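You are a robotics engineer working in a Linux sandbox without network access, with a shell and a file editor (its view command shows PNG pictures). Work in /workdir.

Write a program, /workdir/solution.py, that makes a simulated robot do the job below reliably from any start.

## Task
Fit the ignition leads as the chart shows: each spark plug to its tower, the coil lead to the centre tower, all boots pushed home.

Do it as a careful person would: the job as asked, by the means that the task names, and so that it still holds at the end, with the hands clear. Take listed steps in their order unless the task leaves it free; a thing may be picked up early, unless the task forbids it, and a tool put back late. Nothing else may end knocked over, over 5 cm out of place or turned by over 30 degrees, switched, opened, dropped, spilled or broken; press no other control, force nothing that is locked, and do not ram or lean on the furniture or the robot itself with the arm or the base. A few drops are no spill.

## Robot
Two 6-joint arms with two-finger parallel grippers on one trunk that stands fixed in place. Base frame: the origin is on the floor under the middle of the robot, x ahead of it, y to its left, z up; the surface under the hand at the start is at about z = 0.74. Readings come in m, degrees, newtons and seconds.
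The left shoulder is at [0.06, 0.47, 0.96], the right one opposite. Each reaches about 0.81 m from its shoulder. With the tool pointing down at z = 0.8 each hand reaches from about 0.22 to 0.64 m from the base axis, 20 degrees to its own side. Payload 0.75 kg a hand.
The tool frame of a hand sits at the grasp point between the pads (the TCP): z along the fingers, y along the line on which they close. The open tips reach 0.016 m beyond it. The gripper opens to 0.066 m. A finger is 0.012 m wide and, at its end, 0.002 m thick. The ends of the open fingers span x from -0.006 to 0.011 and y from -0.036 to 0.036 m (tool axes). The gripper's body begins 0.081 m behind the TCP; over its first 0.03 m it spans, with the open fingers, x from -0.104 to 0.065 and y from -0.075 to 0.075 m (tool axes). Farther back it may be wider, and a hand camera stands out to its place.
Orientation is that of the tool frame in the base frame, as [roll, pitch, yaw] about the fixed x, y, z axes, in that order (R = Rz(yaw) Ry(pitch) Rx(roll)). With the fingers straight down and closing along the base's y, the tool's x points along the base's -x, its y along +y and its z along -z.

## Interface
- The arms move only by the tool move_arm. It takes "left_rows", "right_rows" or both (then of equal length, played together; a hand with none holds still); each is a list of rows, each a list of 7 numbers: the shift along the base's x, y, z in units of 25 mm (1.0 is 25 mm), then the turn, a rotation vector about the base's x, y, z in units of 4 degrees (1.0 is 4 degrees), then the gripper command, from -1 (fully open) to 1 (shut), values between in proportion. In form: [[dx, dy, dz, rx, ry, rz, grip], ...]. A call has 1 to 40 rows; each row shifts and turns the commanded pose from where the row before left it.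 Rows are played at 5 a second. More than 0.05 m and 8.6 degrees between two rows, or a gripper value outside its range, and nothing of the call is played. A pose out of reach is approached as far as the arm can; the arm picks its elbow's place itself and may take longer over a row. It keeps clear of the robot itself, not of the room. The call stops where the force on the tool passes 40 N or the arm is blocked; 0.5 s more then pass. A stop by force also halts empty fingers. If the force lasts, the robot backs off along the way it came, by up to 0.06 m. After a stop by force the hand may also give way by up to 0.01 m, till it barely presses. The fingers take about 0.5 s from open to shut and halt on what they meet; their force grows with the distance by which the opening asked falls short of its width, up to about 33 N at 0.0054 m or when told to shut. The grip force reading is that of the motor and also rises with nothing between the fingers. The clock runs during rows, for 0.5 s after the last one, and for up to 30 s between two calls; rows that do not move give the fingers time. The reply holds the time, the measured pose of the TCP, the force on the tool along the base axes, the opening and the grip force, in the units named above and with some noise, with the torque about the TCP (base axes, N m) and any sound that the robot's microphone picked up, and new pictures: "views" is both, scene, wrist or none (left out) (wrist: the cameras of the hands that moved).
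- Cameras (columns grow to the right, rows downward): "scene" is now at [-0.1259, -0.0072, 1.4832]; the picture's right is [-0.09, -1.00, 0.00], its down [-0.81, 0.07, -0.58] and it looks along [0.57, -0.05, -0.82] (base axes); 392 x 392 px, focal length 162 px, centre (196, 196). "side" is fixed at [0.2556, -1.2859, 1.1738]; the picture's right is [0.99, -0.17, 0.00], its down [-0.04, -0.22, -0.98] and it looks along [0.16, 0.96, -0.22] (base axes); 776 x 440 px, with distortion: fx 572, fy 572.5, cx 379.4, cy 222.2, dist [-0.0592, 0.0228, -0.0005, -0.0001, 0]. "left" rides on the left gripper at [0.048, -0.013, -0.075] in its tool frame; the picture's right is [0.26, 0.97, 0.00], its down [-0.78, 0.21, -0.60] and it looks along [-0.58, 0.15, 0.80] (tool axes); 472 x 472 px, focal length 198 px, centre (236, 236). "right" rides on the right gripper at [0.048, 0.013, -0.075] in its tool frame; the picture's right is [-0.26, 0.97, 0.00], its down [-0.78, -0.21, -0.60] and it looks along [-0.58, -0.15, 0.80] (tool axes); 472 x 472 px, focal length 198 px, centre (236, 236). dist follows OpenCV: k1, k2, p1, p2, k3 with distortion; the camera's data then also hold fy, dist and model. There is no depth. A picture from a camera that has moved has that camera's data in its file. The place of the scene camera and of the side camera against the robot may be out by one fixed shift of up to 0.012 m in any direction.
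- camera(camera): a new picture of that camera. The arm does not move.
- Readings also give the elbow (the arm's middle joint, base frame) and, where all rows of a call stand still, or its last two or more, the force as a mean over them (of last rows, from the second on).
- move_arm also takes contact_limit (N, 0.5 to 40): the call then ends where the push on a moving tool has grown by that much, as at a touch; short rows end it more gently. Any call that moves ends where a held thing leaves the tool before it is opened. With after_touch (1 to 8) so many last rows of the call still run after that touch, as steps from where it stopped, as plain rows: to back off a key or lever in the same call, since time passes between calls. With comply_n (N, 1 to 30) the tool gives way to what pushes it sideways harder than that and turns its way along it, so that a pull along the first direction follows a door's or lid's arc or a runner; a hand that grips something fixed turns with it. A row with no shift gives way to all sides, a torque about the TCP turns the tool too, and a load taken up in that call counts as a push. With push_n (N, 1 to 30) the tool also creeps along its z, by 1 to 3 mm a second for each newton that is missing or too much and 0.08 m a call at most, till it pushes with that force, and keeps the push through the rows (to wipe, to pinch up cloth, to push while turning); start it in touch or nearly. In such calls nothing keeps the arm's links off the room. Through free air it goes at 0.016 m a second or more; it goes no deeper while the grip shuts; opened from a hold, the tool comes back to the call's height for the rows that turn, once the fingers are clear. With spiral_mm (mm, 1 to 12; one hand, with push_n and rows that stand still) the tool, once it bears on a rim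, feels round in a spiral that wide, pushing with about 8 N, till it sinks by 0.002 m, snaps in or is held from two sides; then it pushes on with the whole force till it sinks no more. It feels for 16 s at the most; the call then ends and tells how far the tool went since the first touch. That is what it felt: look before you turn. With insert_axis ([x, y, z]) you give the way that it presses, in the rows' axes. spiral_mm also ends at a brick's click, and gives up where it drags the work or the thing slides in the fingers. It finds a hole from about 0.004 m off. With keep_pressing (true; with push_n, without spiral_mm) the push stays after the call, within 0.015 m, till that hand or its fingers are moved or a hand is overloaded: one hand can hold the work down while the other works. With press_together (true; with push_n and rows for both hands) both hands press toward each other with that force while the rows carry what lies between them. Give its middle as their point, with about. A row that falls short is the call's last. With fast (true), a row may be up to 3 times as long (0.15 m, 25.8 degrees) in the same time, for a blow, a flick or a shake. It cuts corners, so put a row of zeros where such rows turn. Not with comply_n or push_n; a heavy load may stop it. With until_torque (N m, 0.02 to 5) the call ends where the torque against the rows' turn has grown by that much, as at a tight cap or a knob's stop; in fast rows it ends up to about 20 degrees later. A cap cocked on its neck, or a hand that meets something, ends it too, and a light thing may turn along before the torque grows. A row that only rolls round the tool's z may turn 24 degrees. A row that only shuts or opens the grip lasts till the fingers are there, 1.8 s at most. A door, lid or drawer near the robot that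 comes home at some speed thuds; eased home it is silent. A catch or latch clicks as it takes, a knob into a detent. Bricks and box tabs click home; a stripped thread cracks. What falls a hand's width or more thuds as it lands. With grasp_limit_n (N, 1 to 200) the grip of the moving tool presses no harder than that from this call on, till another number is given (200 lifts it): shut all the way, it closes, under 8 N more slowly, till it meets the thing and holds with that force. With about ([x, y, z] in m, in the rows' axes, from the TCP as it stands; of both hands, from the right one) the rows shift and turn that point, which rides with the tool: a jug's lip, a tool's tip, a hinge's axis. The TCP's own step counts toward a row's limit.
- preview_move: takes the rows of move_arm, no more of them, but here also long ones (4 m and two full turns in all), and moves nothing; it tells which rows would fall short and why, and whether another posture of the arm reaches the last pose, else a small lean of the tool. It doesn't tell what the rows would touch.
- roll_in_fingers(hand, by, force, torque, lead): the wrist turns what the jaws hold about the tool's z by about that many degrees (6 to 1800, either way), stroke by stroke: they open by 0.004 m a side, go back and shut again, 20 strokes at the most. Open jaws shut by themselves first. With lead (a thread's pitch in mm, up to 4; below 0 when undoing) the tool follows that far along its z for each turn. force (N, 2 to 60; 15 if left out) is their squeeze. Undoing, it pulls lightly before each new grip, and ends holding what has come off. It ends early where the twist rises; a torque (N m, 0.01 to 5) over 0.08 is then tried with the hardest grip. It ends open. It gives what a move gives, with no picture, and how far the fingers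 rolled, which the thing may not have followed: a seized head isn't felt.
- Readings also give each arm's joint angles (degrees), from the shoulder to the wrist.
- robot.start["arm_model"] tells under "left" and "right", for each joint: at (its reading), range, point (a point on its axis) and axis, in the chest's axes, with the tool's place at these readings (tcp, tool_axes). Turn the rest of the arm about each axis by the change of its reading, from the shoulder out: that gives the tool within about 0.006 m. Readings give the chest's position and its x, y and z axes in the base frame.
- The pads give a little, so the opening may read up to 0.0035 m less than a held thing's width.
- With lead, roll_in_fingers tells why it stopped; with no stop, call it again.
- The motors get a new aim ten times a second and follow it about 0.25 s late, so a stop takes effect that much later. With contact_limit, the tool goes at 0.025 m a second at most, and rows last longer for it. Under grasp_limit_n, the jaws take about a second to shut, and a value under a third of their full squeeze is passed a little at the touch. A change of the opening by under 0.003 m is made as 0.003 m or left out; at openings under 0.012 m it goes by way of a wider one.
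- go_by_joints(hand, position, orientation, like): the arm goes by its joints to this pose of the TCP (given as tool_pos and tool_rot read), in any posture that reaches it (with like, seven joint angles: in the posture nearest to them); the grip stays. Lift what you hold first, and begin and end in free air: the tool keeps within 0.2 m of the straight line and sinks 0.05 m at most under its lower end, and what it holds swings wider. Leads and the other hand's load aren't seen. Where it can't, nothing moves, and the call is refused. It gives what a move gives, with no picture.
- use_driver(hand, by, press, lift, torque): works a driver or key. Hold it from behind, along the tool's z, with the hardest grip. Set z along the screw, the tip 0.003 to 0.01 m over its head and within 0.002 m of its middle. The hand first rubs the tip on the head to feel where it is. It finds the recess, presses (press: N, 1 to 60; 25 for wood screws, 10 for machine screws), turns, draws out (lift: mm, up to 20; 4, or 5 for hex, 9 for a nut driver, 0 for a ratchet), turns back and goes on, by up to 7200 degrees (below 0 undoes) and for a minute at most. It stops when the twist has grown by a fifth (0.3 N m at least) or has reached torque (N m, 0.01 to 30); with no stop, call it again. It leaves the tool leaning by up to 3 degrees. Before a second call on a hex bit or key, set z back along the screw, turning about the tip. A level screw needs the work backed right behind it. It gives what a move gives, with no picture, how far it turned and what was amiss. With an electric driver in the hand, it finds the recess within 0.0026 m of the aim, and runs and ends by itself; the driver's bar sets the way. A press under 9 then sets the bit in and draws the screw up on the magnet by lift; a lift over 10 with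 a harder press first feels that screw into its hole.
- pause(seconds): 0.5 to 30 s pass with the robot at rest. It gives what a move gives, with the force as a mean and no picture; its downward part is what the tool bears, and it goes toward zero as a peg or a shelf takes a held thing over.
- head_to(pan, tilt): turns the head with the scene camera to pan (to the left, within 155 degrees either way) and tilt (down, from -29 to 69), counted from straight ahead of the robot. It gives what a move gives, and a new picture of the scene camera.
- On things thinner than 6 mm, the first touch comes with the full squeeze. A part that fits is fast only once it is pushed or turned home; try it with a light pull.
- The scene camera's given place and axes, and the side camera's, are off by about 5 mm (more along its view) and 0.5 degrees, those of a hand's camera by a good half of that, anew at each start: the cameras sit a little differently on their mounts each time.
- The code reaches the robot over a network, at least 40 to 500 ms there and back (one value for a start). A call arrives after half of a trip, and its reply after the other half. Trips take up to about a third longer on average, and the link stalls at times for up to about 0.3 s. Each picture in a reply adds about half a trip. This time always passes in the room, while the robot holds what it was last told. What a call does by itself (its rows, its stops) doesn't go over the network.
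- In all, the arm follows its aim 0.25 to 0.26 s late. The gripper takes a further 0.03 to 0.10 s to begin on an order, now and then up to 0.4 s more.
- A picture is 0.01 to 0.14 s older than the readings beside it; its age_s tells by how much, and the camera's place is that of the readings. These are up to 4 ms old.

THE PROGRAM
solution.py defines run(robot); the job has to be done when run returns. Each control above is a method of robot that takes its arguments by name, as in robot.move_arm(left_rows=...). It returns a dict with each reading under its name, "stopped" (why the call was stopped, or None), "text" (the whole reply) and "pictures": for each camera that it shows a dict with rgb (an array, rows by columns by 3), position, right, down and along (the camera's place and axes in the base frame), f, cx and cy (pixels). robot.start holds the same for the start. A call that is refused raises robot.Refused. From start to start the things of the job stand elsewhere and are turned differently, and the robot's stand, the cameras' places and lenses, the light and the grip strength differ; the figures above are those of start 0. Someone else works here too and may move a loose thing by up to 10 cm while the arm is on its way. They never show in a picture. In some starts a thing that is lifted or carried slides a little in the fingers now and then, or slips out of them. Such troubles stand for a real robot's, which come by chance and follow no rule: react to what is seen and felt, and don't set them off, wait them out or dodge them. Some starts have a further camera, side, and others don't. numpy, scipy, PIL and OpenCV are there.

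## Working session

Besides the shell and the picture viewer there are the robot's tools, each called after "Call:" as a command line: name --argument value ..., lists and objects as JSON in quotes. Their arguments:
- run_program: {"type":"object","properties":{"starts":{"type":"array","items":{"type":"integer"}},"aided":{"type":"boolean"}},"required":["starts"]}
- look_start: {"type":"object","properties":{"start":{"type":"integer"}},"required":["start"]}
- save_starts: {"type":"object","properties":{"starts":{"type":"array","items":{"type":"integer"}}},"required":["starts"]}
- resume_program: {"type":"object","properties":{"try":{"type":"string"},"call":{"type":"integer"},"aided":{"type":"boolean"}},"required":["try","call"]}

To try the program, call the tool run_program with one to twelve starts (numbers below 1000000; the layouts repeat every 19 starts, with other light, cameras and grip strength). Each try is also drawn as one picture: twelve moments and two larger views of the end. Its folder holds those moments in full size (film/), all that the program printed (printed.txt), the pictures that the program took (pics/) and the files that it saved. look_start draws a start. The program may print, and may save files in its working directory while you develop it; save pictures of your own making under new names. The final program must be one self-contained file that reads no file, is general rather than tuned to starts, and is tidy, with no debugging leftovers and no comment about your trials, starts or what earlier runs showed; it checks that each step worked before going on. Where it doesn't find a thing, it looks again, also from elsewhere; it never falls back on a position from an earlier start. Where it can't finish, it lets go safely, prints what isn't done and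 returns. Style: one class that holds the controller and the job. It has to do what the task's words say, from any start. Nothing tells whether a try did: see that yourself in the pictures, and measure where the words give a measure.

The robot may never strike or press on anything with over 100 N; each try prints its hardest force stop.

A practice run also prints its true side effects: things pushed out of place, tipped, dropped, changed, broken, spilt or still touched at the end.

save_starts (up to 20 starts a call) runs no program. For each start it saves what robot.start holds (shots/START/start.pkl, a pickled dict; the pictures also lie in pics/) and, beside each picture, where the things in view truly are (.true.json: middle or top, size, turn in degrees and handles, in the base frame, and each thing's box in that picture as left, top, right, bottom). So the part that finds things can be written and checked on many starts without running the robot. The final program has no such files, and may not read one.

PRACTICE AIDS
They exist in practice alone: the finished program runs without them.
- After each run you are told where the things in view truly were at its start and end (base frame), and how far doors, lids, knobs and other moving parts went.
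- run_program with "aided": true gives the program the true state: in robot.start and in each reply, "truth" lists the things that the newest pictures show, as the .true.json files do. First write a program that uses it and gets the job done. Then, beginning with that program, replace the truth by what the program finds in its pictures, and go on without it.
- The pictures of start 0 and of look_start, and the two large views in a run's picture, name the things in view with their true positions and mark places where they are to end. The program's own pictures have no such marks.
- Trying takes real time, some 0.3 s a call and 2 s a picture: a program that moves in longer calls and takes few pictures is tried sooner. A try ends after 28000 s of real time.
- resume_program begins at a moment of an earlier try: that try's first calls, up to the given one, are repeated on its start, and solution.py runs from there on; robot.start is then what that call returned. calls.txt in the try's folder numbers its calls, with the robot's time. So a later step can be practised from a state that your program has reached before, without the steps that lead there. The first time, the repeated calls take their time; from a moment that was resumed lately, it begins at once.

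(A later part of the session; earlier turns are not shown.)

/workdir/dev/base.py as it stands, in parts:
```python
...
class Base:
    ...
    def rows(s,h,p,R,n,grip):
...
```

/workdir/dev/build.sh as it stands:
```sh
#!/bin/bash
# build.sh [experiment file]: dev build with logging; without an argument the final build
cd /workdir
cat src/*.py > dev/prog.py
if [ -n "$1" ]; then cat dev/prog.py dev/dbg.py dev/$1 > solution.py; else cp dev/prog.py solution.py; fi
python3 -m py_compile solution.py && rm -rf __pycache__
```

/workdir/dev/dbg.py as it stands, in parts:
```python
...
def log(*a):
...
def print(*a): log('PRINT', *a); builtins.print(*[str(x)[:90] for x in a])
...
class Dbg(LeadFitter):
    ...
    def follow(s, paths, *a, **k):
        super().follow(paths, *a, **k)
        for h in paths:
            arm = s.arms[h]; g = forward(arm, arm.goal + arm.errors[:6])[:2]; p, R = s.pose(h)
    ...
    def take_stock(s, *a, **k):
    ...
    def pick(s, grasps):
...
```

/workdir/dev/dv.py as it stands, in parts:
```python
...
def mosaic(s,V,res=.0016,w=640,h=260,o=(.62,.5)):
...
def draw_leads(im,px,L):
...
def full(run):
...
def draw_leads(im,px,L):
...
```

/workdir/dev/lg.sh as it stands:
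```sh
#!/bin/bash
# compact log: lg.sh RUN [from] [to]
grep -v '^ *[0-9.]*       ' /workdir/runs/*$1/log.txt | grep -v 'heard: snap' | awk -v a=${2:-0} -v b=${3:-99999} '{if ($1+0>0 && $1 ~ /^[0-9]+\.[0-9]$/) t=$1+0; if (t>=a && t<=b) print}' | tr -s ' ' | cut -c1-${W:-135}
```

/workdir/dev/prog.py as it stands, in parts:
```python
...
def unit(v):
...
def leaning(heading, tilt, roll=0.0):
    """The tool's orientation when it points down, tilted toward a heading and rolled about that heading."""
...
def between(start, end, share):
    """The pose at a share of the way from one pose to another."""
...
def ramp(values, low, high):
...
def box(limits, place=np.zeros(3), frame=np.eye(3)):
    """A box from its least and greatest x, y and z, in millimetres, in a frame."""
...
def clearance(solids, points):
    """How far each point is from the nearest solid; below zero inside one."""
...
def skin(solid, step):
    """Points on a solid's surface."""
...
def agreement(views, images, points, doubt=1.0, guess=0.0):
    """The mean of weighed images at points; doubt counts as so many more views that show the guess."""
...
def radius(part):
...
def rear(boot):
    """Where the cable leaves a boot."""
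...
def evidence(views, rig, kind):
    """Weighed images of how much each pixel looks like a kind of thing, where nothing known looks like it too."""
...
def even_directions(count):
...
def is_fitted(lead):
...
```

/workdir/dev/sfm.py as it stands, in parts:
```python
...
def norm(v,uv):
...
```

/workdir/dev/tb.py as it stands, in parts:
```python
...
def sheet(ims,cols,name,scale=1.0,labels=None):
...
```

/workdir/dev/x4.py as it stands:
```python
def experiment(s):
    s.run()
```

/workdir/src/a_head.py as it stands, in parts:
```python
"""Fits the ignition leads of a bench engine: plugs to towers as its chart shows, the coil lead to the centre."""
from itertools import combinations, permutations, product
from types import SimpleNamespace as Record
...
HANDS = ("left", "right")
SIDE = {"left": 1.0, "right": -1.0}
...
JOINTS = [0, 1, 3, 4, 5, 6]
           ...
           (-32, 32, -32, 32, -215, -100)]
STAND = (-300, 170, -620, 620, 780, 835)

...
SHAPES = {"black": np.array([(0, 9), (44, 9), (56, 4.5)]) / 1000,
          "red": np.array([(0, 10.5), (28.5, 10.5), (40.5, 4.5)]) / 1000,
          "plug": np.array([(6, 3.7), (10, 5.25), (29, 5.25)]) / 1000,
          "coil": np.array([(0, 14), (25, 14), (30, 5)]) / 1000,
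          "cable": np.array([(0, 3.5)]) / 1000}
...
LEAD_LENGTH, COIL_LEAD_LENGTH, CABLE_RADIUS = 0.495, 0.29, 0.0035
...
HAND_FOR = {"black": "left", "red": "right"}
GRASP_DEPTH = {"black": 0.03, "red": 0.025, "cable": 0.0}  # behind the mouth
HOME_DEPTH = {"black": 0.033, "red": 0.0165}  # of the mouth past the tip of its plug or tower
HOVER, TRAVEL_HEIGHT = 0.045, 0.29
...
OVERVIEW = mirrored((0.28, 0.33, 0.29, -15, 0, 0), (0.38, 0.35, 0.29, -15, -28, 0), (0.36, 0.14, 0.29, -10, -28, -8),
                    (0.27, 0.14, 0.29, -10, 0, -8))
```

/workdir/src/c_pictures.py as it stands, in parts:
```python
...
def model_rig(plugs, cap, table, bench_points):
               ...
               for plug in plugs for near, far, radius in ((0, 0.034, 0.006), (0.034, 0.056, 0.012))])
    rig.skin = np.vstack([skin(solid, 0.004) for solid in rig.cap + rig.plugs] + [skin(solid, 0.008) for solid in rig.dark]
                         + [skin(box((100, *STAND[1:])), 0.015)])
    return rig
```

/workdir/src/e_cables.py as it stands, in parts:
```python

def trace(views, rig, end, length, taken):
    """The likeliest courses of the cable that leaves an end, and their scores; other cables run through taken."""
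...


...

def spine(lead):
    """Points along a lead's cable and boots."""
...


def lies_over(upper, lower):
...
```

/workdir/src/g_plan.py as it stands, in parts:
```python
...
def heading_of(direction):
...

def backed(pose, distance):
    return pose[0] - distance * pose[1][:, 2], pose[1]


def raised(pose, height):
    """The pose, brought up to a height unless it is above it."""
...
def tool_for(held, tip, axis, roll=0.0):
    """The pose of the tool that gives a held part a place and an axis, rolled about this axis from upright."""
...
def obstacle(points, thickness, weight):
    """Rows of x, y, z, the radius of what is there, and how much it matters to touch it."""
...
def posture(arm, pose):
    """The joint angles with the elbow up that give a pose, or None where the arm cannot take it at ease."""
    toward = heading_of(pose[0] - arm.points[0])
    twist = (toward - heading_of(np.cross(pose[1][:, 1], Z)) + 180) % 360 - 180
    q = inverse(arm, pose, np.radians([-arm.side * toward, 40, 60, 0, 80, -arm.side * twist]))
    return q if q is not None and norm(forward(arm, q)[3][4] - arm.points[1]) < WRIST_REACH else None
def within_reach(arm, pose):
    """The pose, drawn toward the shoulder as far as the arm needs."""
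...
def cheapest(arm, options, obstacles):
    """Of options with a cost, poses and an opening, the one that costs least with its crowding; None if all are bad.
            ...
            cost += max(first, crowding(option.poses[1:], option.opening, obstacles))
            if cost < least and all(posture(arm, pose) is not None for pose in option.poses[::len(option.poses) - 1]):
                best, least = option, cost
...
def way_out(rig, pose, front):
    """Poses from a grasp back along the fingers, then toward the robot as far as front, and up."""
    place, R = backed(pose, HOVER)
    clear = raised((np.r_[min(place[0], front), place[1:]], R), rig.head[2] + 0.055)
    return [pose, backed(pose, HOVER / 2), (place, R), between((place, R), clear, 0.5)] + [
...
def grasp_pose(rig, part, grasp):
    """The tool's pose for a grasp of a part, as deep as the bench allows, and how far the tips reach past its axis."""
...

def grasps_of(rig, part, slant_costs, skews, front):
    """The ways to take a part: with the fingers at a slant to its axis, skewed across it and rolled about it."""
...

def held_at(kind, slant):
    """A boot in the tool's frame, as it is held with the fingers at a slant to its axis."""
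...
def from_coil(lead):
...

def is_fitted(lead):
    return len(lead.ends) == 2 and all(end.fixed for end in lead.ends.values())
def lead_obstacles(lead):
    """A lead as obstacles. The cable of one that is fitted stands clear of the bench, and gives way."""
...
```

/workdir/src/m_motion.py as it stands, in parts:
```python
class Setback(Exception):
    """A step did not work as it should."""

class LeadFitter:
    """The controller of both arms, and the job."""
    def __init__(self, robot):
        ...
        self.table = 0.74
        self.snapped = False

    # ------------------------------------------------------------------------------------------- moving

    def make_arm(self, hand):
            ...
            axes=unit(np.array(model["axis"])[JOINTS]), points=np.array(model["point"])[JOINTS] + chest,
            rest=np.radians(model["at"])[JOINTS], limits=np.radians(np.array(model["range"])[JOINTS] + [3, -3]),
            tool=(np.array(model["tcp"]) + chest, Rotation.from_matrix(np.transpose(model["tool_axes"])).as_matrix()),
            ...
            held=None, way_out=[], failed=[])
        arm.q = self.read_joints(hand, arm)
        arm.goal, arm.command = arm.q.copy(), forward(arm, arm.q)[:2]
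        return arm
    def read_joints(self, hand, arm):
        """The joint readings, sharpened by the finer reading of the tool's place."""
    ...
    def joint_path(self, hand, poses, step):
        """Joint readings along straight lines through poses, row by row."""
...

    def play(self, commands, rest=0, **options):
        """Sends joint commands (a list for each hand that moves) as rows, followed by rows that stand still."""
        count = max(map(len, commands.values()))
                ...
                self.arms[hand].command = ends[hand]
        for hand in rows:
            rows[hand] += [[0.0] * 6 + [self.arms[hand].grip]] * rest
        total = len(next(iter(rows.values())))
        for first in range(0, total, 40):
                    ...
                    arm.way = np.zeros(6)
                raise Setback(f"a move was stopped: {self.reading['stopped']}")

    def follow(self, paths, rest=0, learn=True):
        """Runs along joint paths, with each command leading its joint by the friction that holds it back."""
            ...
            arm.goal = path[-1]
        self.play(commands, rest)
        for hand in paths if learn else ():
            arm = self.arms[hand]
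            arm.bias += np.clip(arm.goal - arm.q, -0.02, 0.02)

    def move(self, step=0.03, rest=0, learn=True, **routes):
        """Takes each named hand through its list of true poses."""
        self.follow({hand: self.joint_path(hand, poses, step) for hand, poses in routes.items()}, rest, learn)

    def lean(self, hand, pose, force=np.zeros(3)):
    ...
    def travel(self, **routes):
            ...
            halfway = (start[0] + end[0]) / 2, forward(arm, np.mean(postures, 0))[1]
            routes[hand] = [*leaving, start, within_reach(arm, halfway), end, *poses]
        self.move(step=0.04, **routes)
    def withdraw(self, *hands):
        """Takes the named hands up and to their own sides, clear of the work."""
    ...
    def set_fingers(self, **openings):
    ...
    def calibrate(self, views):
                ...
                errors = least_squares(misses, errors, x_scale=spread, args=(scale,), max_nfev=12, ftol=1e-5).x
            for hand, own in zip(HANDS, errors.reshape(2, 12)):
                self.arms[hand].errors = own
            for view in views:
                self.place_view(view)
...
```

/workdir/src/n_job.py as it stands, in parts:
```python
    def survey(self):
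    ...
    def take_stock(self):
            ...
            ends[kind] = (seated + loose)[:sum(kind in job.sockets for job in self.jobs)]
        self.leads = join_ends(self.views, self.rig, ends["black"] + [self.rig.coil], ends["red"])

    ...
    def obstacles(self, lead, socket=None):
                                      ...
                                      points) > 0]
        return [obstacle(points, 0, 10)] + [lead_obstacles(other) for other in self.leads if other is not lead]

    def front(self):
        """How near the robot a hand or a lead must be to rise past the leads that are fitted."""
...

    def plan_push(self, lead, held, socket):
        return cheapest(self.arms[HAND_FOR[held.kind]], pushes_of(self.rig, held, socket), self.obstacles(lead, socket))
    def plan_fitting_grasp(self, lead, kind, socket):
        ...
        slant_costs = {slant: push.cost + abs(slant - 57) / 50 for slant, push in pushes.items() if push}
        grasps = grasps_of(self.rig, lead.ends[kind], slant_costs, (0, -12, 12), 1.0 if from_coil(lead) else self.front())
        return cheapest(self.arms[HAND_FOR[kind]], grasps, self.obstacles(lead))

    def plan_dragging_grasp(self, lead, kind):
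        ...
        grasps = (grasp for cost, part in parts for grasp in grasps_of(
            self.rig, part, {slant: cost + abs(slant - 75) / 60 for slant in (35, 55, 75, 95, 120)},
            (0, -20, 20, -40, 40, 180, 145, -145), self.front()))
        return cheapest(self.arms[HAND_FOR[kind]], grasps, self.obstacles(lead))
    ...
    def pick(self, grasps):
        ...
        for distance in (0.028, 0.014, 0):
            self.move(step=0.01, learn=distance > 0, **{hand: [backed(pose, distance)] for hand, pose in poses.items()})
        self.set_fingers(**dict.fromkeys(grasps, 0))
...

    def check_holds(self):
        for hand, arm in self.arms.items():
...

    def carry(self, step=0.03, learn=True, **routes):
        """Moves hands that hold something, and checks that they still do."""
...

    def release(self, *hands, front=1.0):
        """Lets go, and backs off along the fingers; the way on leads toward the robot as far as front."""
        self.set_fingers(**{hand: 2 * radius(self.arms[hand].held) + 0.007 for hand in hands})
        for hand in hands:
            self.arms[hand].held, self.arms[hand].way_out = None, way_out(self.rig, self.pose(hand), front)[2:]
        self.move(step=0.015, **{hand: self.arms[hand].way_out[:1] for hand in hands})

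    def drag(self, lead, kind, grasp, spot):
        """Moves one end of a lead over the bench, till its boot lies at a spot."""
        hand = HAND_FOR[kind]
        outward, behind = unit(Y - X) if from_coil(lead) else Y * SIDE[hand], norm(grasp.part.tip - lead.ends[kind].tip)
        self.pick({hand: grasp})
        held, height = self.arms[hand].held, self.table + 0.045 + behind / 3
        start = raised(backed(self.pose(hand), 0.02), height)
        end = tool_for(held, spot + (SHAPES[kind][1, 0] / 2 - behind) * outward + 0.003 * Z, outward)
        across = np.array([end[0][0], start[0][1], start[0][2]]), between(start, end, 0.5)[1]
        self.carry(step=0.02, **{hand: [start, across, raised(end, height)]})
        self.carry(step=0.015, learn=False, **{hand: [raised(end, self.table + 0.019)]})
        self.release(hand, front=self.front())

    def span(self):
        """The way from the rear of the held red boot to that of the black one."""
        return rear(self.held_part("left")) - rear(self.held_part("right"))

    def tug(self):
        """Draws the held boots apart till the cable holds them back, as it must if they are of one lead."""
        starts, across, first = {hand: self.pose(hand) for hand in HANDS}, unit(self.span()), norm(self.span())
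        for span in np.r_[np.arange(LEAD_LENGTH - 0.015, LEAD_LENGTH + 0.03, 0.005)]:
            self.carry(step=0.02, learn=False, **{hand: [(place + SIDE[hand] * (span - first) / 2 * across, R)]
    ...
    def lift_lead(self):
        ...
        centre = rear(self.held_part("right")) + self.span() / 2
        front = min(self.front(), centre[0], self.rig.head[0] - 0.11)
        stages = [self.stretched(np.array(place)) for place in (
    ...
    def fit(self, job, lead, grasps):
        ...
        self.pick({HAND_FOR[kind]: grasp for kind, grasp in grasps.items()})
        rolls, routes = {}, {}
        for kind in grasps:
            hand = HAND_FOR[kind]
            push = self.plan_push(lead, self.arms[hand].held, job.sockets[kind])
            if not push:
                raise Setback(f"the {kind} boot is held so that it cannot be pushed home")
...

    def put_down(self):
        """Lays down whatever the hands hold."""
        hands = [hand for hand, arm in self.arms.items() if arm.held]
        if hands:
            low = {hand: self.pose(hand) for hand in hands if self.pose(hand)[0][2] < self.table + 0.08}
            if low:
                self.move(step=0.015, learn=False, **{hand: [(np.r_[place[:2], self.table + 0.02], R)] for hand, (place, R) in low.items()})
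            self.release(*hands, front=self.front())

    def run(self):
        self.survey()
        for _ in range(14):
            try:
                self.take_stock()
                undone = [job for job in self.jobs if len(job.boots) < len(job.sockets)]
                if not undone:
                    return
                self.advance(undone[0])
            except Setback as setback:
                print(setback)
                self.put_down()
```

```bash
cd /workdir && cat > dev/ed.py <<'E'
def sub(f,a,b,n=1):
    t=open(f).read(); assert t.count(a)>=1,(f,a); open(f,'w').write(t.replace(a,b) if n==0 else t.replace(a,b,n))
def cut(f,a,b,new):
    t=open(f).read(); i=t.index(a); j=t.index(b,i) if b else len(t); open(f,'w').write(t[:i]+new+t[j:])
E
python3 - <<'E'
import sys; sys.path.insert(0,'dev')
from ed import *
cut('src/e_cables.py','def trace','def spine','''def first_in_cells(points, size, most):
    """The numbers of the first points that fall in cells of a size, up to so many."""
    return np.sort(np.unique(np.round(points / size).astype(int) @ [1, 1000, 1000000], return_index=True)[1])[:most]


def trace(views, rig, end, taken):
    """The likeliest courses of the cable from an end to half a plug lead's length before its other end.

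    Other cables run through the points that are taken. Each course has its last direction and its cost over the best.
    """
    images, taken = evidence(views, rig, "cable"), cKDTree(np.vstack([np.zeros((1, 3)), *taken]))
    bends, step = np.vstack([np.zeros(3), 0.17 * even_directions(14), 0.45 * even_directions(14)]), LEAD_LENGTH / 50
    courses, ways, scores = rear(end)[None, None], -end.axis[None], np.zeros(1)
    for _ in range(round((COIL_LEAD_LENGTH if end.kind == "coil" else LEAD_LENGTH) / step) - 25):
        onward = unit(ways[:, None] + bends)
        points = courses[:, -1, None] + step * onward
        gains = (np.log(0.1 + agreement(views, images, points, doubt=0.3, guess=0.3))
                 - 2.5 * ((onward - ways[:, None]) ** 2).sum(-1) - 2 * (clearance([rig.bench], points) < 0.001)
                 - 0.4 * ramp(taken.query(points, distance_upper_bound=0.008)[0], 0.007, 0.004))
        points, totals = points.reshape(-1, 3), (scores[:, None] + gains).ravel()
        order = np.argsort(-totals)
        kept = order[np.union1d(first_in_cells(points[order], 0.003, 250), first_in_cells(points[order], 0.012, 150))]
        courses = np.concatenate([courses[kept // len(bends)], points[kept, None]], 1)
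        ways, scores = onward.reshape(-1, 3)[kept], totals[kept]
    return Record(courses=courses, ways=ways, costs=scores[0] - scores)


def meet(first, second):
    """The best course that runs out along one trace and back along another, and its cost."""
    gaps = second.courses[:, -1] - first.courses[:, -1, None]
    along = (gaps * first.ways[:, None]).sum(-1)
    costs = (first.costs[:, None] + second.costs + 5 * (1 + first.ways @ second.ways.T)
             + ((gaps ** 2).sum(-1) - along ** 2) / 0.005 ** 2 + (along / 0.01) ** 2)
    i, j = np.unravel_index(costs.argmin(), costs.shape)
    return np.vstack([first.courses[i], second.courses[j, -2::-1]]), costs[i, j]


def join_ends(views, rig, blacks, reds, known):
    """The leads, each with its cable's course from black to red, and those of its two ends that are seen.

    The numbers of the ends that are known to be of one lead are given in pairs.
    """
    leads = []
    for _ in range(2):
        from_black, from_red = (
            [trace(views, rig, end, [lead.course for lead in leads if lead.ends.get(kind) is not end]) for end in ends]
            for kind, ends in (("black", blacks), ("red", reds)))
        costs, courses = np.full((len(blacks), len(reds) + len(blacks)), 40.0), {}
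        for k, j in product(range(len(blacks)), range(len(reds))):
            courses[k, j], costs[k, j] = meet(from_black[k], from_red[j])
            costs[k, j] = -1000 if (k, j) in known else costs[k, j]
        partners = linear_sum_assignment(costs)[1]
        leads = [Record(ends={"black": blacks[k], "red": reds[j]}, course=courses[k, j], doubt=costs[k, j]) if j < len(reds)
                 else Record(ends={"black": blacks[k]}, course=from_black[k].courses[0], doubt=40)
                 for k, j in enumerate(partners)]
        leads += [Record(ends={"red": red}, course=from_red[j].courses[0, ::-1], doubt=40)
                  for j, red in enumerate(reds) if j not in partners]
    return leads


''')
sub('src/n_job.py','''        self.leads = join_ends(self.views, self.rig, ends["black"] + [self.rig.coil], ends["red"])''','''        blacks, reds = ends["black"] + [self.rig.coil], ends["red"]
        known = [(k, j) for job in self.jobs for k, black in enumerate(blacks) for j, red in enumerate(reds)
                 if red is job.boots.get("red") and black is (job.boots.get("black") if "black" in job.sockets else self.rig.coil)]
        self.leads = join_ends(self.views, self.rig, blacks, reds, known)''')
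E
bash dev/build.sh x4.py; cat > dev/t.py <<'E'
from dv import *
ims=[];lab=[]
for run,ks in (('010_start4',(0,1,2)),('010_start7',(3,4,5,6)),('009_start14',(0,5)),('009_start0',(0,))):
    s,V=full(run)
    for k in ks:
        ns,L=s.stocks[k]; W=[V[n] for n in ns]
        B=[l.ends['black'] for l in L if 'black' in l.ends]; R=[l.ends['red'] for l in L if 'red' in l.ends]
        known=[(a,b) for j in s.jobs if 'red' in j.boots for a,x in enumerate(B) for b,y in enumerate(R) if y.fixed and x.fixed and norm(y.tip-j.boots['red'].tip)<.002 and (norm(x.tip-j.boots['black'].tip)<.002 if 'black' in j.boots else x.kind=='coil' and 'black' not in j.sockets)]
        t=time.time(); N=join_ends(W,s.rig,B,R,known)
        print(run,k,f'{time.time()-t:.1f}s',[round(l.doubt) for l in N],[(a,b) for a,x in enumerate(N) for b,y in enumerate(N) if a!=b and not is_fitted(x) and lies_over(x,y)])
        im,px=mosaic(s,W,.0022,430,170,(.57,.47)); draw_leads(im,px,N); ims.append(im); lab.append(f'{run[9:]}/{k}')
sheet(ims,3,'mos',1,labels=lab)
E
cd dev && python3 t.py | cut -c1-170
```

```text
010_start4 0 3.3s [0, 1, 1, 1, 2] [(1, 2)]
010_start4 1 3.4s [1, 1, 1, 0, 2] [(1, 3), (2, 0), (2, 1)]
010_start4 2 3.0s [-1000, 2, 1, 2, 40] [(2, 1)]
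010_start7 3 3.3s [-1000, -1000, 1, 1, 1] []
010_start7 4 3.3s [-1000, -1000, -1000, 0, 1] []
010_start7 5 3.3s [-1000, -1000, -1000, 0, 2] []
010_start7 6 3.5s [-1000, -1000, -1000, 1, -1000] []
009_start14 0 3.5s [1, 0, 0, 0, 2] [(3, 2)]
009_start14 5 3.4s [0, 1, 0, 1, 2] [(1, 2)]
009_start0 0 3.5s [1, 1, 1, 1, 1] []
```

View /workdir/v/mos.png

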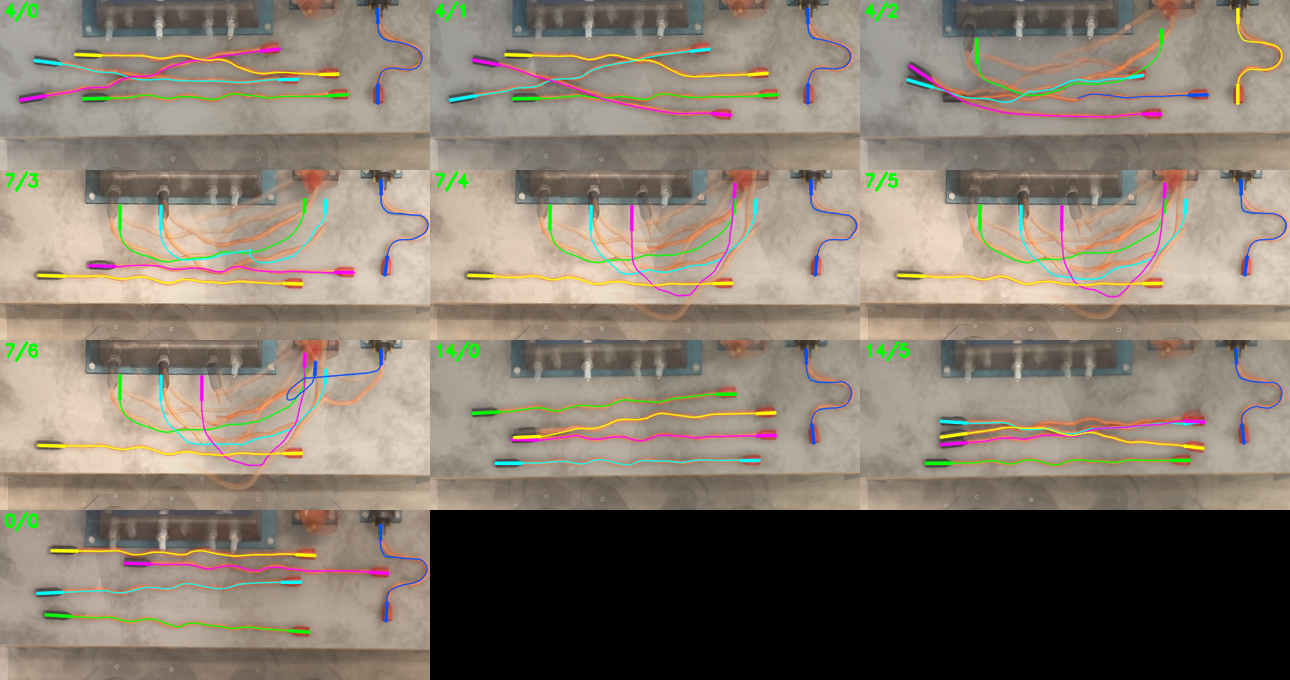

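```bash
cd /workdir && python3 - <<'E'
import sys; sys.path.insert(0,'dev')
from ed import *
f='src/e_cables.py'
sub(f,'''    """The likeliest courses of the cable from an end to half a plug lead's length before its other end.

    Other cables run through the points that are taken. Each course has its last direction and its cost over the best.
    """''','''    """The likeliest courses of the cable from an end, step by step as far as the middle of a plug lead.

    Other cables run through the points that are taken. Each course has its last direction and its cost over the best.
    """''')
sub(f,'''    bends, step = np.vstack([np.zeros(3), 0.17 * even_directions(14), 0.45 * even_directions(14)]), LEAD_LENGTH / 50
''','''    bends, stages = np.vstack([np.zeros(3), 0.17 * even_directions(14), 0.45 * even_directions(14)]), []
''')
sub(f,'''    for _ in range(round((COIL_LEAD_LENGTH if end.kind == "coil" else LEAD_LENGTH) / step) - 25):''','''    for _ in range(25):''')
sub(f,'+ step * onward','+ LEAD_LENGTH / 50 * onward')
sub(f,'''    return Record(courses=courses, ways=ways, costs=scores[0] - scores)
''','''        stages.append(Record(courses=courses, ways=ways, costs=scores[0] - scores))
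    return stages
''')
sub(f,'''            courses[k, j], costs[k, j] = meet(from_black[k], from_red[j])
''','''            steps = round(50 * COIL_LEAD_LENGTH / LEAD_LENGTH) if blacks[k].kind == "coil" else 50
            courses[k, j], costs[k, j] = meet(from_black[k][steps // 2 - 1], from_red[j][(steps - 1) // 2])
''')
sub(f,'from_black[k].courses[0]','from_black[k][-1].courses[0]')
sub(f,'from_red[j].courses[0, ::-1]','from_red[j][-1].courses[0, ::-1]')
f='src/a_head.py'
sub(f,'''                    (0.27, 0.14, 0.29, -10, 0, -8))''','''                    (0.27, 0.14, 0.29, -10, 0, -8), (0.215, 0.13, 0.17, -15, 30, 0), (0.23, 0.31, 0.17, -25, 28, 0))''')
sub(f,'"black": 0.033, "red": 0.0165','"black": 0.031, "red": 0.016')
sub(f,'STAND = (-300, 170, -620, 620, 780, 835)','STAND = (-300, 170, -620, 620, 780, 835)')
f='src/c_pictures.py'
sub(f,'''[skin(solid, 0.008) for solid in rig.dark]
                         + [skin(box((100, *STAND[1:])), 0.015)])''','''[skin(solid, 0.008) for solid in rig.dark])
    rig.stand_skin = skin(box((100, *STAND[1:])), 0.015)''')
f='src/m_motion.py'
sub(f,'''limits=np.radians(np.array(model["range"])[JOINTS] + [3, -3]),''','''ranges=np.radians(np.array(model["range"])[JOINTS] + [2, -2]),''')
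sub(f,'''        arm.q = self.read_joints(hand, arm)
        arm.goal''','''        arm.limits, arm.q = arm.ranges, self.read_joints(hand, arm)
        arm.goal''')
sub(f,'''            for hand, own in zip(HANDS, errors.reshape(2, 12)):
                self.arms[hand].errors = own
''','''            for arm, own in zip(self.arms.values(), errors.reshape(2, 12)):
                arm.errors, arm.limits = own, np.clip(arm.ranges + own[:6, None], arm.ranges[:, :1], arm.ranges[:, 1:])
''')
sub(f,'''                raise Setback(f"a move was stopped: {self.reading['stopped']}")
''','''                raise Stopped(self.reading["stopped"])
''')
sub(f,'''class LeadFitter:''','''class Stopped(Setback):
    """A move ended at a touch."""


class LeadFitter:''')
sub(f,'def follow(self, paths, rest=0, learn=True):','def follow(self, paths, learn=True, **options):')
sub(f,'self.play(commands, rest)','self.play(commands, **options)')
sub(f,'''        for hand in paths if learn else ():
            arm = self.arms[hand]
            arm.bias += np.clip(arm.goal - arm.q, -0.02, 0.02)
''','''        for hand in paths if learn and "out of reach" not in self.reading["text"] else ():
            arm = self.arms[hand]
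            arm.bias += np.clip(arm.goal - arm.q, -0.02, 0.02)
''')
sub(f,'''    def move(self, step=0.03, rest=0, learn=True, **routes):
        """Takes each named hand through its list of true poses."""
        self.follow({hand: self.joint_path(hand, poses, step) for hand, poses in routes.items()}, rest, learn)
''','''    def move(self, step=0.03, learn=True, gently=False, **routes):
        """Takes each named hand through its list of true poses; gently, only as far as a touch."""
        paths = {hand: self.joint_path(hand, poses, step) for hand, poses in routes.items()}
        self.follow(paths, learn, **({"contact_limit": 16} if gently else {}))
''')
sub(f,'''    def play(self, commands, rest=0, **options):
        """Sends joint commands (a list for each hand that moves) as rows, followed by rows that stand still."""''','''    def play(self, commands, **options):
        """Sends joint commands, a list for each hand that moves, as rows."""''')
sub(f,'''        for hand in rows:
            rows[hand] += [[0.0] * 6 + [self.arms[hand].grip]] * rest
''','')
sub(f,'''            routes[hand] = [*leaving, start, within_reach(arm, halfway), end, *poses]''','''            routes[hand] = [*(within_reach(arm, pose) for pose in (*leaving, start, halfway, end)), *poses]''')
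f='src/g_plan.py'
sub(f,'''    toward = heading_of(pose[0] - arm.points[0])
    twist = (toward - heading_of(np.cross(pose[1][:, 1], Z)) + 180) % 360 - 180
''','''    toward = heading_of(pose[0] - arm.points[0])
    twist = wrapped(toward - heading_of(np.cross(pose[1][:, 1], Z)))
''')
sub(f,'''def backed(pose''','''def wrapped(degrees):
    return (degrees + 180) % 360 - 180


def backed(pose''')
sub(f,'for pose in option.poses[::len(option.poses) - 1]):','for pose in option.poses[::2] + option.poses[-1:]):')
sub(f,'rig.head[2] + 0.055)','rig.head[2] + 0.07)')
cut(f,'def grasps_of','def held_at','''def grasps_of(rig, arm, part, slant_costs, skews, outward, front):
    """The ways to take a part: with the fingers at a slant to its axis, skewed across it and rolled about it.

    The wrist must be able to turn it outward by the short way.
    """
    toward, off = heading_of(part.tip - arm.points[0]), wrapped(heading_of(part.axis) - heading_of(outward))
    for slant, skew, roll in product(slant_costs, skews, (0, -8, 8, -16, 16)):
        askew, twist = np.radians(abs((skew + 90) % 180 - 90)), toward - wrapped(heading_of(outward) + skew)
        grasp = Record(part=part, lean=leaning(skew, 90 - slant, roll),
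                       opening=(2 * radius(part) + 0.012 * np.sin(askew)) / np.cos(askew) + 0.013)
        pose, bite = grasp_pose(rig, part, grasp)
        cost = slant_costs[slant] + 2.5 * askew + 0.7 * (abs(skew) > 90) + abs(roll) / 30 + 1.5 * ramp(bite, 0.007, 0.002)
        if bite > 0.002 and abs(twist - off) < 168 and abs(twist + min(0, 0)) < 175:
            yield Record(**vars(grasp), cost=cost, poses=way_out(rig, pose, front))


''')
sub(f,' and abs(twist + min(0, 0)) < 175',' and abs(twist) < (175 if abs(skew) < 15 else 160)')
f='src/n_job.py'
sub(f,'''        return [obstacle(points, 0, 10)] + [lead_obstacles(other) for other in self.leads if other is not lead]''','''        return [obstacle(points, 0, 10), obstacle(self.rig.stand_skin, 0.018, 10),
                *(lead_obstacles(other) for other in self.leads if other is not lead)]''')
cut(f,'    def front(self)','    def plan_push','''    def front(self, margin=0.07):
        """How near the robot a hand or a lead must be to rise past the leads that are fitted."""
        arcs = [lead.course[:, 0].min() for lead in self.leads if is_fitted(lead)]
        return max(min(arcs) - margin, 0.245) if arcs else 1.0

''')
sub(f,'''        grasps = grasps_of(self.rig, lead.ends[kind], slant_costs, (0, -12, 12), 1.0 if from_coil(lead) else self.front())
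        return cheapest(self.arms[HAND_FOR[kind]], grasps, self.obstacles(lead))''','''        arm, front = self.arms[HAND_FOR[kind]], 1.0 if from_coil(lead) else self.front()
        grasps = grasps_of(self.rig, arm, lead.ends[kind], slant_costs, (0, -12, 12), outward(lead, kind), front)
        return cheapest(arm, grasps, self.obstacles(lead))''')
sub(f,'''            self.rig, part, {slant: cost + abs(slant - 75) / 60 for slant in (35, 55, 75, 95, 120)},
            (0, -20, 20, -40, 40, 180, 145, -145), self.front()))''','''            self.rig, self.arms[HAND_FOR[kind]], part, {slant: cost + abs(slant - 75) / 60 for slant in (35, 55, 75, 95, 120)},
            (0, -20, 20, -40, 40, 180, 145, -145), outward(lead, kind), self.front()))''')
sub('src/g_plan.py','def is_fitted(lead):','''def outward(lead, kind):
    """The way that a loose boot should point: from there it is turned to its socket with no twist in the cable."""
    return unit(Y - X) if from_coil(lead) else Y * SIDE[HAND_FOR[kind]]


def is_fitted(lead):''')
sub(f,'''            self.move(step=0.01, learn=distance > 0, **{hand: [backed(pose, distance)] for hand, pose in poses.items()})''','''            self.move(step=0.01, learn=distance > 0, gently=distance < 0.02,
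                      **{hand: [backed(pose, distance)] for hand, pose in poses.items()})''')
cut(f,'    def check_holds','    def carry','''    def holds(self, hand):
        held = self.arms[hand].held
        return held is not None and radius(held) * 0.9 - 0.001 < self.opening(hand) < 2 * radius(held) + 0.003

    def check_holds(self):
        for hand, arm in self.arms.items():
            if arm.held and not self.holds(hand):
                raise Setback(f"the {hand} hand has no good hold of its {arm.held.kind} part")

''')
cut(f,'    def release(','    def span','''    def release(self, *hands, front=1.0):
        """Lets go, and backs off along the fingers; the way on leads toward the robot as far as front."""
        self.set_fingers(**{hand: 2 * radius(self.arms[hand].held) + 0.007 for hand in hands})
        for hand in hands:
            self.arms[hand].held, self.arms[hand].way_out = None, way_out(self.rig, self.pose(hand), front)[2:]
        self.move(step=0.015, **{hand: [within_reach(self.arms[hand], self.arms[hand].way_out[0])] for hand in hands})

    def set_down(self, *hands):
        """Lowers the held parts till they lie on the bench or on what is there, and lets go."""
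        for hand in hands:
            (place, R), part = self.pose(hand), self.held_part(hand)
            gap = min(part.tip[2], rear(part)[2]) - radius(part) - self.table - 0.002
            with suppress(Stopped):
                self.move(step=0.015, learn=False, gently=True, **{hand: [raised((place - gap * Z, R), self.table + 0.018)]})
        self.release(*hands, front=self.front())

    def drag(self, lead, kind, grasp, spot):
        """Moves one end of a lead over the bench, till its boot lies at a spot."""
        hand, way, behind = HAND_FOR[kind], outward(lead, kind), norm(grasp.part.tip - lead.ends[kind].tip)
        self.pick({hand: grasp})
        height = self.table + 0.045 + behind / 3
        start = raised(backed(self.pose(hand), 0.02), height)
        end = tool_for(self.arms[hand].held, spot + (SHAPES[kind][1, 0] / 2 - behind) * way, way)
        across = np.array([end[0][0], start[0][1], start[0][2]]), between(start, end, 0.5)[1]
        self.carry(step=0.02, **{hand: [start, across, raised(end, height)]})
        self.set_down(hand)

''')
sub(f,'front = min(self.front(), centre[0], self.rig.head[0] - 0.11)','front = min(self.front(0.035), centre[0], self.rig.head[0] - 0.11)')
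cut(f,'    def put_down',None,'''    def put_down(self):
        """Lays what the hands still hold on the bench before the rig."""
        empty = [hand for hand, arm in self.arms.items() if arm.held and not self.holds(hand)]
        if empty:
            self.release(*empty, front=self.front())
            self.withdraw(*empty)
        hands = [hand for hand, arm in self.arms.items() if arm.held]
        if any(self.pose(hand)[0][2] > self.table + 0.085 for hand in hands):
            self.bring_down(hands)
        if hands:
            self.set_down(*hands)

    def bring_down(self, hands):
        """Brings held boots from the air to just over the bench, by the front of the leads that are fitted."""
        lane, low = self.rig.head[0] + self.rig.edge + 0.05, self.table + 0.055
        front = min(self.front(0.035), lane)
        places = (lane, self.table + 0.24), (front, self.table + 0.2), (front, low), (lane, low)
        if len(hands) == 2:
            stages = [self.stretched(np.array([x, self.rig.centre, z])) for x, z in places]
        else:
            (hand,), (y, way) = hands, self.lay_at[hands[0]]
            stages = [{hand: tool_for(self.arms[hand].held, np.array([x, y, z]), way)} for x, z in places]
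        starts = {hand: self.held_part(hand) for hand in hands}
        self.move(step=0.015, **{hand: [(self.pose(hand)[0] - 0.03 * starts[hand].axis, self.pose(hand)[1])] for hand in hands})
        self.move(**{hand: [within_reach(self.arms[hand], stage[hand]) for stage in stages] for hand in hands})

    def run(self):
        self.survey()
        for _ in range(14):
            try:
                self.put_down()
                self.take_stock()
                undone = [job for job in self.jobs if len(job.boots) < len(job.sockets)]
                if not undone:
                    return
                self.advance(undone[0])
            except Setback as setback:
                print(setback)
''')
sub(f,'''        rolls, routes = {}, {}
''','''        rolls, routes = {}, {}
        for kind in grasps:
            hand, far = HAND_FOR[kind], [socket for other, socket in job.sockets.items() if other != kind]
            self.lay_at[hand] = far[0].tip[1] + 0.36 * SIDE[hand] if far else self.rig.coil.tip[1] + 0.02, outward(lead, kind)
''')
sub('src/m_motion.py','''        self.snapped = False
''','''        self.snapped = False
        self.lay_at = {}
''')
sub('src/a_head.py','from itertools import combinations, permutations, product','from contextlib import suppress\nfrom itertools import combinations, product')
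sub('dev/dbg.py','''        super().follow(paths, *a, **k)
''','''        super().follow(paths, *a, **k)
''')
E
grep -n "except Setback" src/*.py; bash dev/build.sh x4.py
```

```text
src/n_job.py:199:        except Setback as setback:
src/n_job.py:333:            except Setback as setback:
```

Call:
run_program --starts '[4,5,7,0]' --aided true

```text
start 4: the program ran to its end; ended at 945 s after 631 calls; force stops 3, the hardest at 49 N; side effects: none; picture: runs/011_start4/film.png
truly, at the start (base frame, m): plug lead middle [0.408, 0.13, 0.747]; plug boot middle [0.357, 0.395, 0.749], turned 9.0 degrees; tower boot middle [0.456, -0.127, 0.751], turned -178.0 degrees; plug lead middle [0.354, -0.013, 0.745]; plug boot middle [0.354, 0.257, 0.749], turned 0.0 degrees; tower boot middle [0.354, -0.275, 0.75], turned 180.0 degrees; plug lead middle [0.399, 0.095, 0.75]; plug boot middle [0.435, 0.362, 0.749], turned 172.0 degrees; tower boot middle [0.39, -0.167, 0.75], turned 180.0 degrees; plug lead middle [0.428, 0.005, 0.745]; plug boot middle [0.45, 0.273, 0.749], turned -3.0 degrees; tower boot middle [0.4, -0.255, 0.75], turned 178.0 degrees; coil lead middle [0.44, -0.405, 0.753]; tower boot middle [0.354, -0.363, 0.75], turned 89.0 degrees
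truly, at the end (base frame, m): plug lead middle [0.368, -0.066, 0.861]; plug boot middle [0.447, 0.118, 0.82], turned 136.0 degrees; tower boot middle [0.484, -0.243, 0.849], turned -144.0 degrees; plug lead middle [0.357, -0.163, 0.897]; plug boot middle [0.453, -0.06, 0.819], turned -106.0 degrees; tower boot middle [0.51, -0.243, 0.884], turned -157.0 degrees; plug lead middle [0.418, 0.004, 0.838]; plug boot middle [0.457, 0.21, 0.817], turned 80.0 degrees; tower boot middle [0.484, -0.196, 0.85], turned 0.0 degrees; plug lead middle [0.371, -0.101, 0.885]; plug boot middle [0.456, 0.03, 0.817], turned -118.0 degrees; tower boot middle [0.517, -0.197, 0.882], turned 171.0 degrees; coil lead middle [0.449, -0.295, 0.836]; tower boot middle [0.501, -0.22, 0.866], turned 167.0 degrees
stopped in row 7 (left hand): the held thing left the tool; the commanded pose is now the 
stopped in row 2 (right hand): the force on the tool changed by as much as was asked; the 
stopped in row 1 (right hand): the held thing left the tool; the commanded pose is now the
the black boot of the lead of plug 2 did not snap home
the left hand has no good hold of its black part
stopped in row 4 (left hand): the force on the tool passed its limit at 48 N (the readings
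stopped in row 3 (left hand): the force on the tool passed its limit at 49 N (the readings
stopped in row 3 (left hand): the force on the tool passed its limit at 48 N (the readings
stopped in row 1 (left hand): the arm was blocked (arm near the robot's body); the command
the red boot of the lead of plug 4 did not snap home
the black boot of the lead of plug 4 did not snap home

start 5: the program ran to its end; ended at 498 s after 271 calls; force stops 1, the hardest at 40 N; side effects: ig lead a on the floor; picture: runs/011_start5/film.png
truly, at the start (base frame, m): plug lead middle [0.318, 0.085, 0.745]; plug boot middle [0.326, 0.355, 0.749], turned -2.0 degrees; tower boot middle [0.31, -0.177, 0.75], turned 178.0 degrees; plug lead middle [0.355, -0.017, 0.745]; plug boot middle [0.358, 0.253, 0.749], turned -1.0 degrees; tower boot middle [0.351, -0.279, 0.75], turned 179.0 degrees; plug lead middle [0.434, 0.059, 0.747]; plug boot middle [0.448, 0.322, 0.749], turned 7.0 degrees; tower boot middle [0.339, -0.179, 0.751], turned 153.0 degrees; plug lead middle [0.456, -0.034, 0.745]; plug boot middle [0.42, 0.234, 0.75], turned -162.0 degrees; tower boot middle [0.473, -0.295, 0.751], turned 17.0 degrees; coil lead middle [0.423, -0.4, 0.753]; tower boot middle [0.32, -0.364, 0.75], turned 96.0 degrees
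truly, at the end (base frame, m): plug lead middle [0.318, 0.085, 0.745]; plug boot middle [0.326, 0.355, 0.749], turned -2.0 degrees; tower boot middle [0.309, -0.177, 0.75], turned 178.0 degrees; plug lead middle [0.351, -0.015, 0.745]; plug boot middle [0.358, 0.255, 0.749], turned -1.0 degrees; tower boot middle [0.35, -0.277, 0.75], turned -177.0 degrees; plug lead middle [0.245, -0.418, 0.011]; plug boot middle [0.433, -0.597, 0.01], turned 81.0 degrees; tower boot middle [0.154, -0.191, 0.055], turned -120.0 degrees; plug lead middle [0.421, -0.039, 0.745]; plug boot middle [0.422, 0.229, 0.75], turned -164.0 degrees; tower boot middle [0.38, -0.297, 0.751], turned 4.0 degrees; coil lead middle [0.423, -0.4, 0.753]; tower boot middle [0.32, -0.363, 0.75], turned 96.0 degrees
the red boot of the lead of plug 1 did not snap home
stopped in row 16 (right hand): the force on the tool passed its limit at 40 N (the readin
stopped in row 1 (right hand): the held thing left the tool; the commanded pose is now the
stopped in row 14 (left hand): the held thing left the tool; the commanded pose is now the
nothing that is seen can be taken for the lead of plug 1
nothing that is seen can be taken for the lead of plug 1
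nothing that is seen can be taken for the lead of plug 1
nothing that is seen can be taken for the lead of plug 1
nothing that is seen can be taken for the lead of plug 1
nothing that is seen can be taken for the lead of plug 1
nothing that is seen can be taken for the lead of plug 1
nothing that is seen can be taken for the lead of plug 1
nothing that is seen can be taken for the lead of plug 1
nothing that is seen can be taken for the lead of plug 1

start 7: the program ran to its end; ended at 665 s after 447 calls; force stops 0; side effects: none; picture: runs/011_start7/film.png
truly, at the start (base frame, m): plug lead middle [0.323, 0.09, 0.745]; plug boot middle [0.331, 0.36, 0.749], turned -2.0 degrees; tower boot middle [0.316, -0.172, 0.75], turned 178.0 degrees; plug lead middle [0.347, -0.022, 0.745]; plug boot middle [0.352, 0.248, 0.749], turned -1.0 degrees; tower boot middle [0.341, -0.284, 0.75], turned 179.0 degrees; plug lead middle [0.382, 0.065, 0.745]; plug boot middle [0.379, 0.335, 0.749], turned 1.0 degrees; tower boot middle [0.384, -0.197, 0.75], turned -179.0 degrees; plug lead middle [0.414, -0.058, 0.745]; plug boot middle [0.412, 0.212, 0.749], turned 0.0 degrees; tower boot middle [0.416, -0.32, 0.75], turned -180.0 degrees; coil lead middle [0.445, -0.413, 0.754]; tower boot middle [0.355, -0.376, 0.75], turned 85.0 degrees
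truly, at the end (base frame, m): plug lead middle [0.369, -0.163, 0.91]; plug boot middle [0.455, -0.061, 0.818], turned -106.0 degrees; tower boot middle [0.518, -0.243, 0.882], turned -149.0 degrees; plug lead middle [0.367, -0.094, 0.889]; plug boot middle [0.457, 0.03, 0.817], turned -124.0 degrees; tower boot middle [0.517, -0.196, 0.882], turned 162.0 degrees; plug lead middle [0.373, -0.064, 0.863]; plug boot middle [0.457, 0.12, 0.817], turned -133.0 degrees; tower boot middle [0.484, -0.243, 0.849], turned -177.0 degrees; plug lead middle [0.4, 0.0, 0.845]; plug boot middle [0.457, 0.21, 0.817], turned -137.0 degrees; tower boot middle [0.484, -0.196, 0.849], turned -133.0 degrees; coil lead middle [0.448, -0.296, 0.838]; tower boot middle [0.501, -0.22, 0.866], turned 151.0 degrees

start 0: the program ran to its end; ended at 666 s after 512 calls; force stops 1, the hardest at 40 N; side effects: none; picture: runs/011_start0/film.png
truly, at the start (base frame, m): plug lead middle [0.322, 0.073, 0.745]; plug boot middle [0.337, 0.343, 0.749], turned -3.0 degrees; tower boot middle [0.308, -0.189, 0.75], turned 177.0 degrees; plug lead middle [0.446, -0.1, 0.745]; plug boot middle [0.454, 0.17, 0.749], turned -2.0 degrees; tower boot middle [0.438, -0.362, 0.75], turned 178.0 degrees; plug lead middle [0.478, 0.061, 0.745]; plug boot middle [0.48, 0.332, 0.749], turned 0.0 degrees; tower boot middle [0.476, -0.201, 0.75], turned 180.0 degrees; plug lead middle [0.402, 0.092, 0.745]; plug boot middle [0.387, 0.362, 0.749], turned 3.0 degrees; tower boot middle [0.416, -0.169, 0.75], turned -177.0 degrees; coil lead middle [0.444, -0.413, 0.753]; tower boot middle [0.352, -0.38, 0.75], turned 88.0 degrees
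truly, at the end (base frame, m): plug lead middle [0.364, -0.162, 0.902]; plug boot middle [0.457, -0.06, 0.817], turned -105.0 degrees; tower boot middle [0.514, -0.243, 0.884], turned -147.0 degrees; plug lead middle [0.375, -0.064, 0.86]; plug boot middle [0.455, 0.12, 0.818], turned -141.0 degrees; tower boot middle [0.484, -0.243, 0.849], turned 142.0 degrees; plug lead middle [0.418, 0.0, 0.836]; plug boot middle [0.45, 0.21, 0.82], turned -138.0 degrees; tower boot middle [0.484, -0.196, 0.849], turned 148.0 degrees; plug lead middle [0.368, -0.096, 0.884]; plug boot middle [0.457, 0.03, 0.817], turned -133.0 degrees; tower boot middle [0.517, -0.196, 0.882], turned -164.0 degrees; coil lead middle [0.448, -0.297, 0.839]; tower boot middle [0.501, -0.22, 0.866], turned 150.0 degrees
the black boot of the lead of plug 1 did not snap home
stopped in row 1 (left hand): the force on the tool passed its limit at 40 N (the readings
the red boot of the lead of plug 4 did not snap home
```

```bash
cd /workdir; W=120 dev/lg.sh 011_start0 | grep -E 'PRESS|PRINT|DRAG|PUSH' ; echo; W=130 dev/lg.sh 011_start5 0 290 | grep -v reply
```

```text
 62.6 DRAG r[472 -207 748]h-92e2s0.96 -> [373 -202 749]
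 156.0 PUSH red 45
 171.6 PRESS right held [3.0 0.0 9.4] slant 54 most 18 from -5.7 to 13.1 stuck 7.7 snapped True
 179.3 PUSH black 0
 196.3 PRESS left held [1.2 -0.2 11.6] slant 75 most 18 from -5.3 to 18.2 stuck 14.9 snapped False
 211.4 PRESS left held [-26.9 0.0 16.2] slant 75 most 30 from 21.5 to 26.5 stuck 24.0 snapped False
PRINT the black boot of the lead of plug 1 did not snap home
 275.4 PUSH red 50
 287.7 PRESS right held [4.2 0.5 10.8] slant 60 most 18 from -6.3 to 16.3 stuck None snapped True
 295.8 PUSH black 0
 311.2 PRESS left held [2.1 -0.4 12.7] slant 76 most 18 from -4.8 to 22.3 stuck 16.7 snapped False
PRINT stopped in row 1 (left hand): the force on the tool passed its limit at 40 N (the readings are from after the stop
 327.2 PRESS left held [-27.0 0.5 15.7] slant 76 most 30 from 22.2 to 28.6 stuck 22.8 snapped True
 390.1 PUSH red 10
 405.0 PRESS right held [2.8 0.0 10.6] slant 55 most 18 from -5.8 to 14.2 stuck 9.0 snapped True
 412.5 PUSH black 0
 430.2 PRESS left held [3.0 -0.1 9.7] slant 55 most 18 from -6.9 to 26.8 stuck 24.4 snapped False
 444.2 PRESS left held [-22.3 0.1 25.9] slant 55 most 30 from 21.6 to 25.8 stuck 22.4 snapped True
 504.5 PUSH red 45
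 516.0 PRESS right held [3.2 0.0 9.2] slant 60 most 18 from -5.7 to 16.2 stuck 12.0 snapped True
 580.2 PUSH red 0
 586.4 PRESS right held [4.2 -0.0 9.5] slant 55 most 18 from -5.8 to -5.4 stuck -5.4 snapped False
 600.6 PRESS right held [0.8 -0.2 6.8] slant 59 most 18 from -5.6 to 9.0 stuck 8.7 snapped False
 614.7 PRESS right held [-14.5 0.0 18.7] slant 59 most 30 from 5.6 to 8.3 stuck 7.1 snapped False
PRINT the red boot of the lead of plug 4 did not snap home
 621.4 PUSH black -35
 641.5 PRESS left held [3.2 -0.2 9.3] slant 60 most 18 from -6.8 to 30.6 stuck 22.6 snapped True

 65.9 STOCK 0 cpu 9s views 24 - 35
 65.9 plan r[477 -300 752]h-84e1s0.94 None
 65.9 plan b[420 240 752]h98e6s0.95 3.8
 65.9 DRAG r[477 -300 752]h-84e1s0.94 -> [384 -299 752]
 65.9 PICK right r[477 -300 752]h-84e1s0.94 cost 1.8 slant 120 head -84 roll 8 front 0.472
 91.9 held right [1.1 0.0 11.1] slant 120 0.0126
 123.9 STOCK 1 cpu 9s views 38 - 49
 123.9 plan r[339 -184 753]h-120e-1s0.85 4.8
 123.9 plan b[451 328 750]h97e-0s0.95 0.5
 123.9 FIT the lead of plug 1
 123.9 PICK right r[339 -184 753]h-120e-1s0.85 cost 4.8 slant 54 head -108 roll -8 front 0.359
 123.9 PICK left b[451 328 750]h97e-0s0.95 cost 0.5 slant 70 head 97 roll 0 front 0.454
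 149.4 held right [4.0 0.0 11.3] slant 54 0.0128
 149.4 held left [2.3 0.0 9.6] slant 70 0.0172
 155.0 TUG 444 -> 484 [-3. -2. 1.] [ 6. 9. -3.]
 163.9 PUSH red -15
 171.3 PRESS right held [4.0 0.0 11.3] slant 54 most 18 from -6.4 to -5.8 stuck -5.5 snapped False
 192.0 PRESS right held [4.0 0.0 11.3] slant 54 most 18 from -6.1 to 19.0 stuck 8.9 snapped False
 204.2 PRESS right held [-13.5 0.0 20.1] slant 54 most 30 from 6.7 to 23.2 stuck None snapped False
PRINT the red boot of the lead of plug 1 did not snap home
PRINT stopped in row 16 (right hand): the force on the tool passed its limit at 40 N (the readings are from after the stop); the c
PRINT stopped in row 1 (right hand): the held thing left the tool; the commanded pose is now the measured one
PRINT stopped in row 14 (left hand): the held thing left the tool; the commanded pose is now the measured one
 238.4 STOCK 2 cpu 9s views 57 - 68
PRINT nothing that is seen can be taken for the lead of plug 1
 267.0 STOCK 3 cpu 9s views 69 - 80
PRINT nothing that is seen can be taken for the lead of plug 1
```

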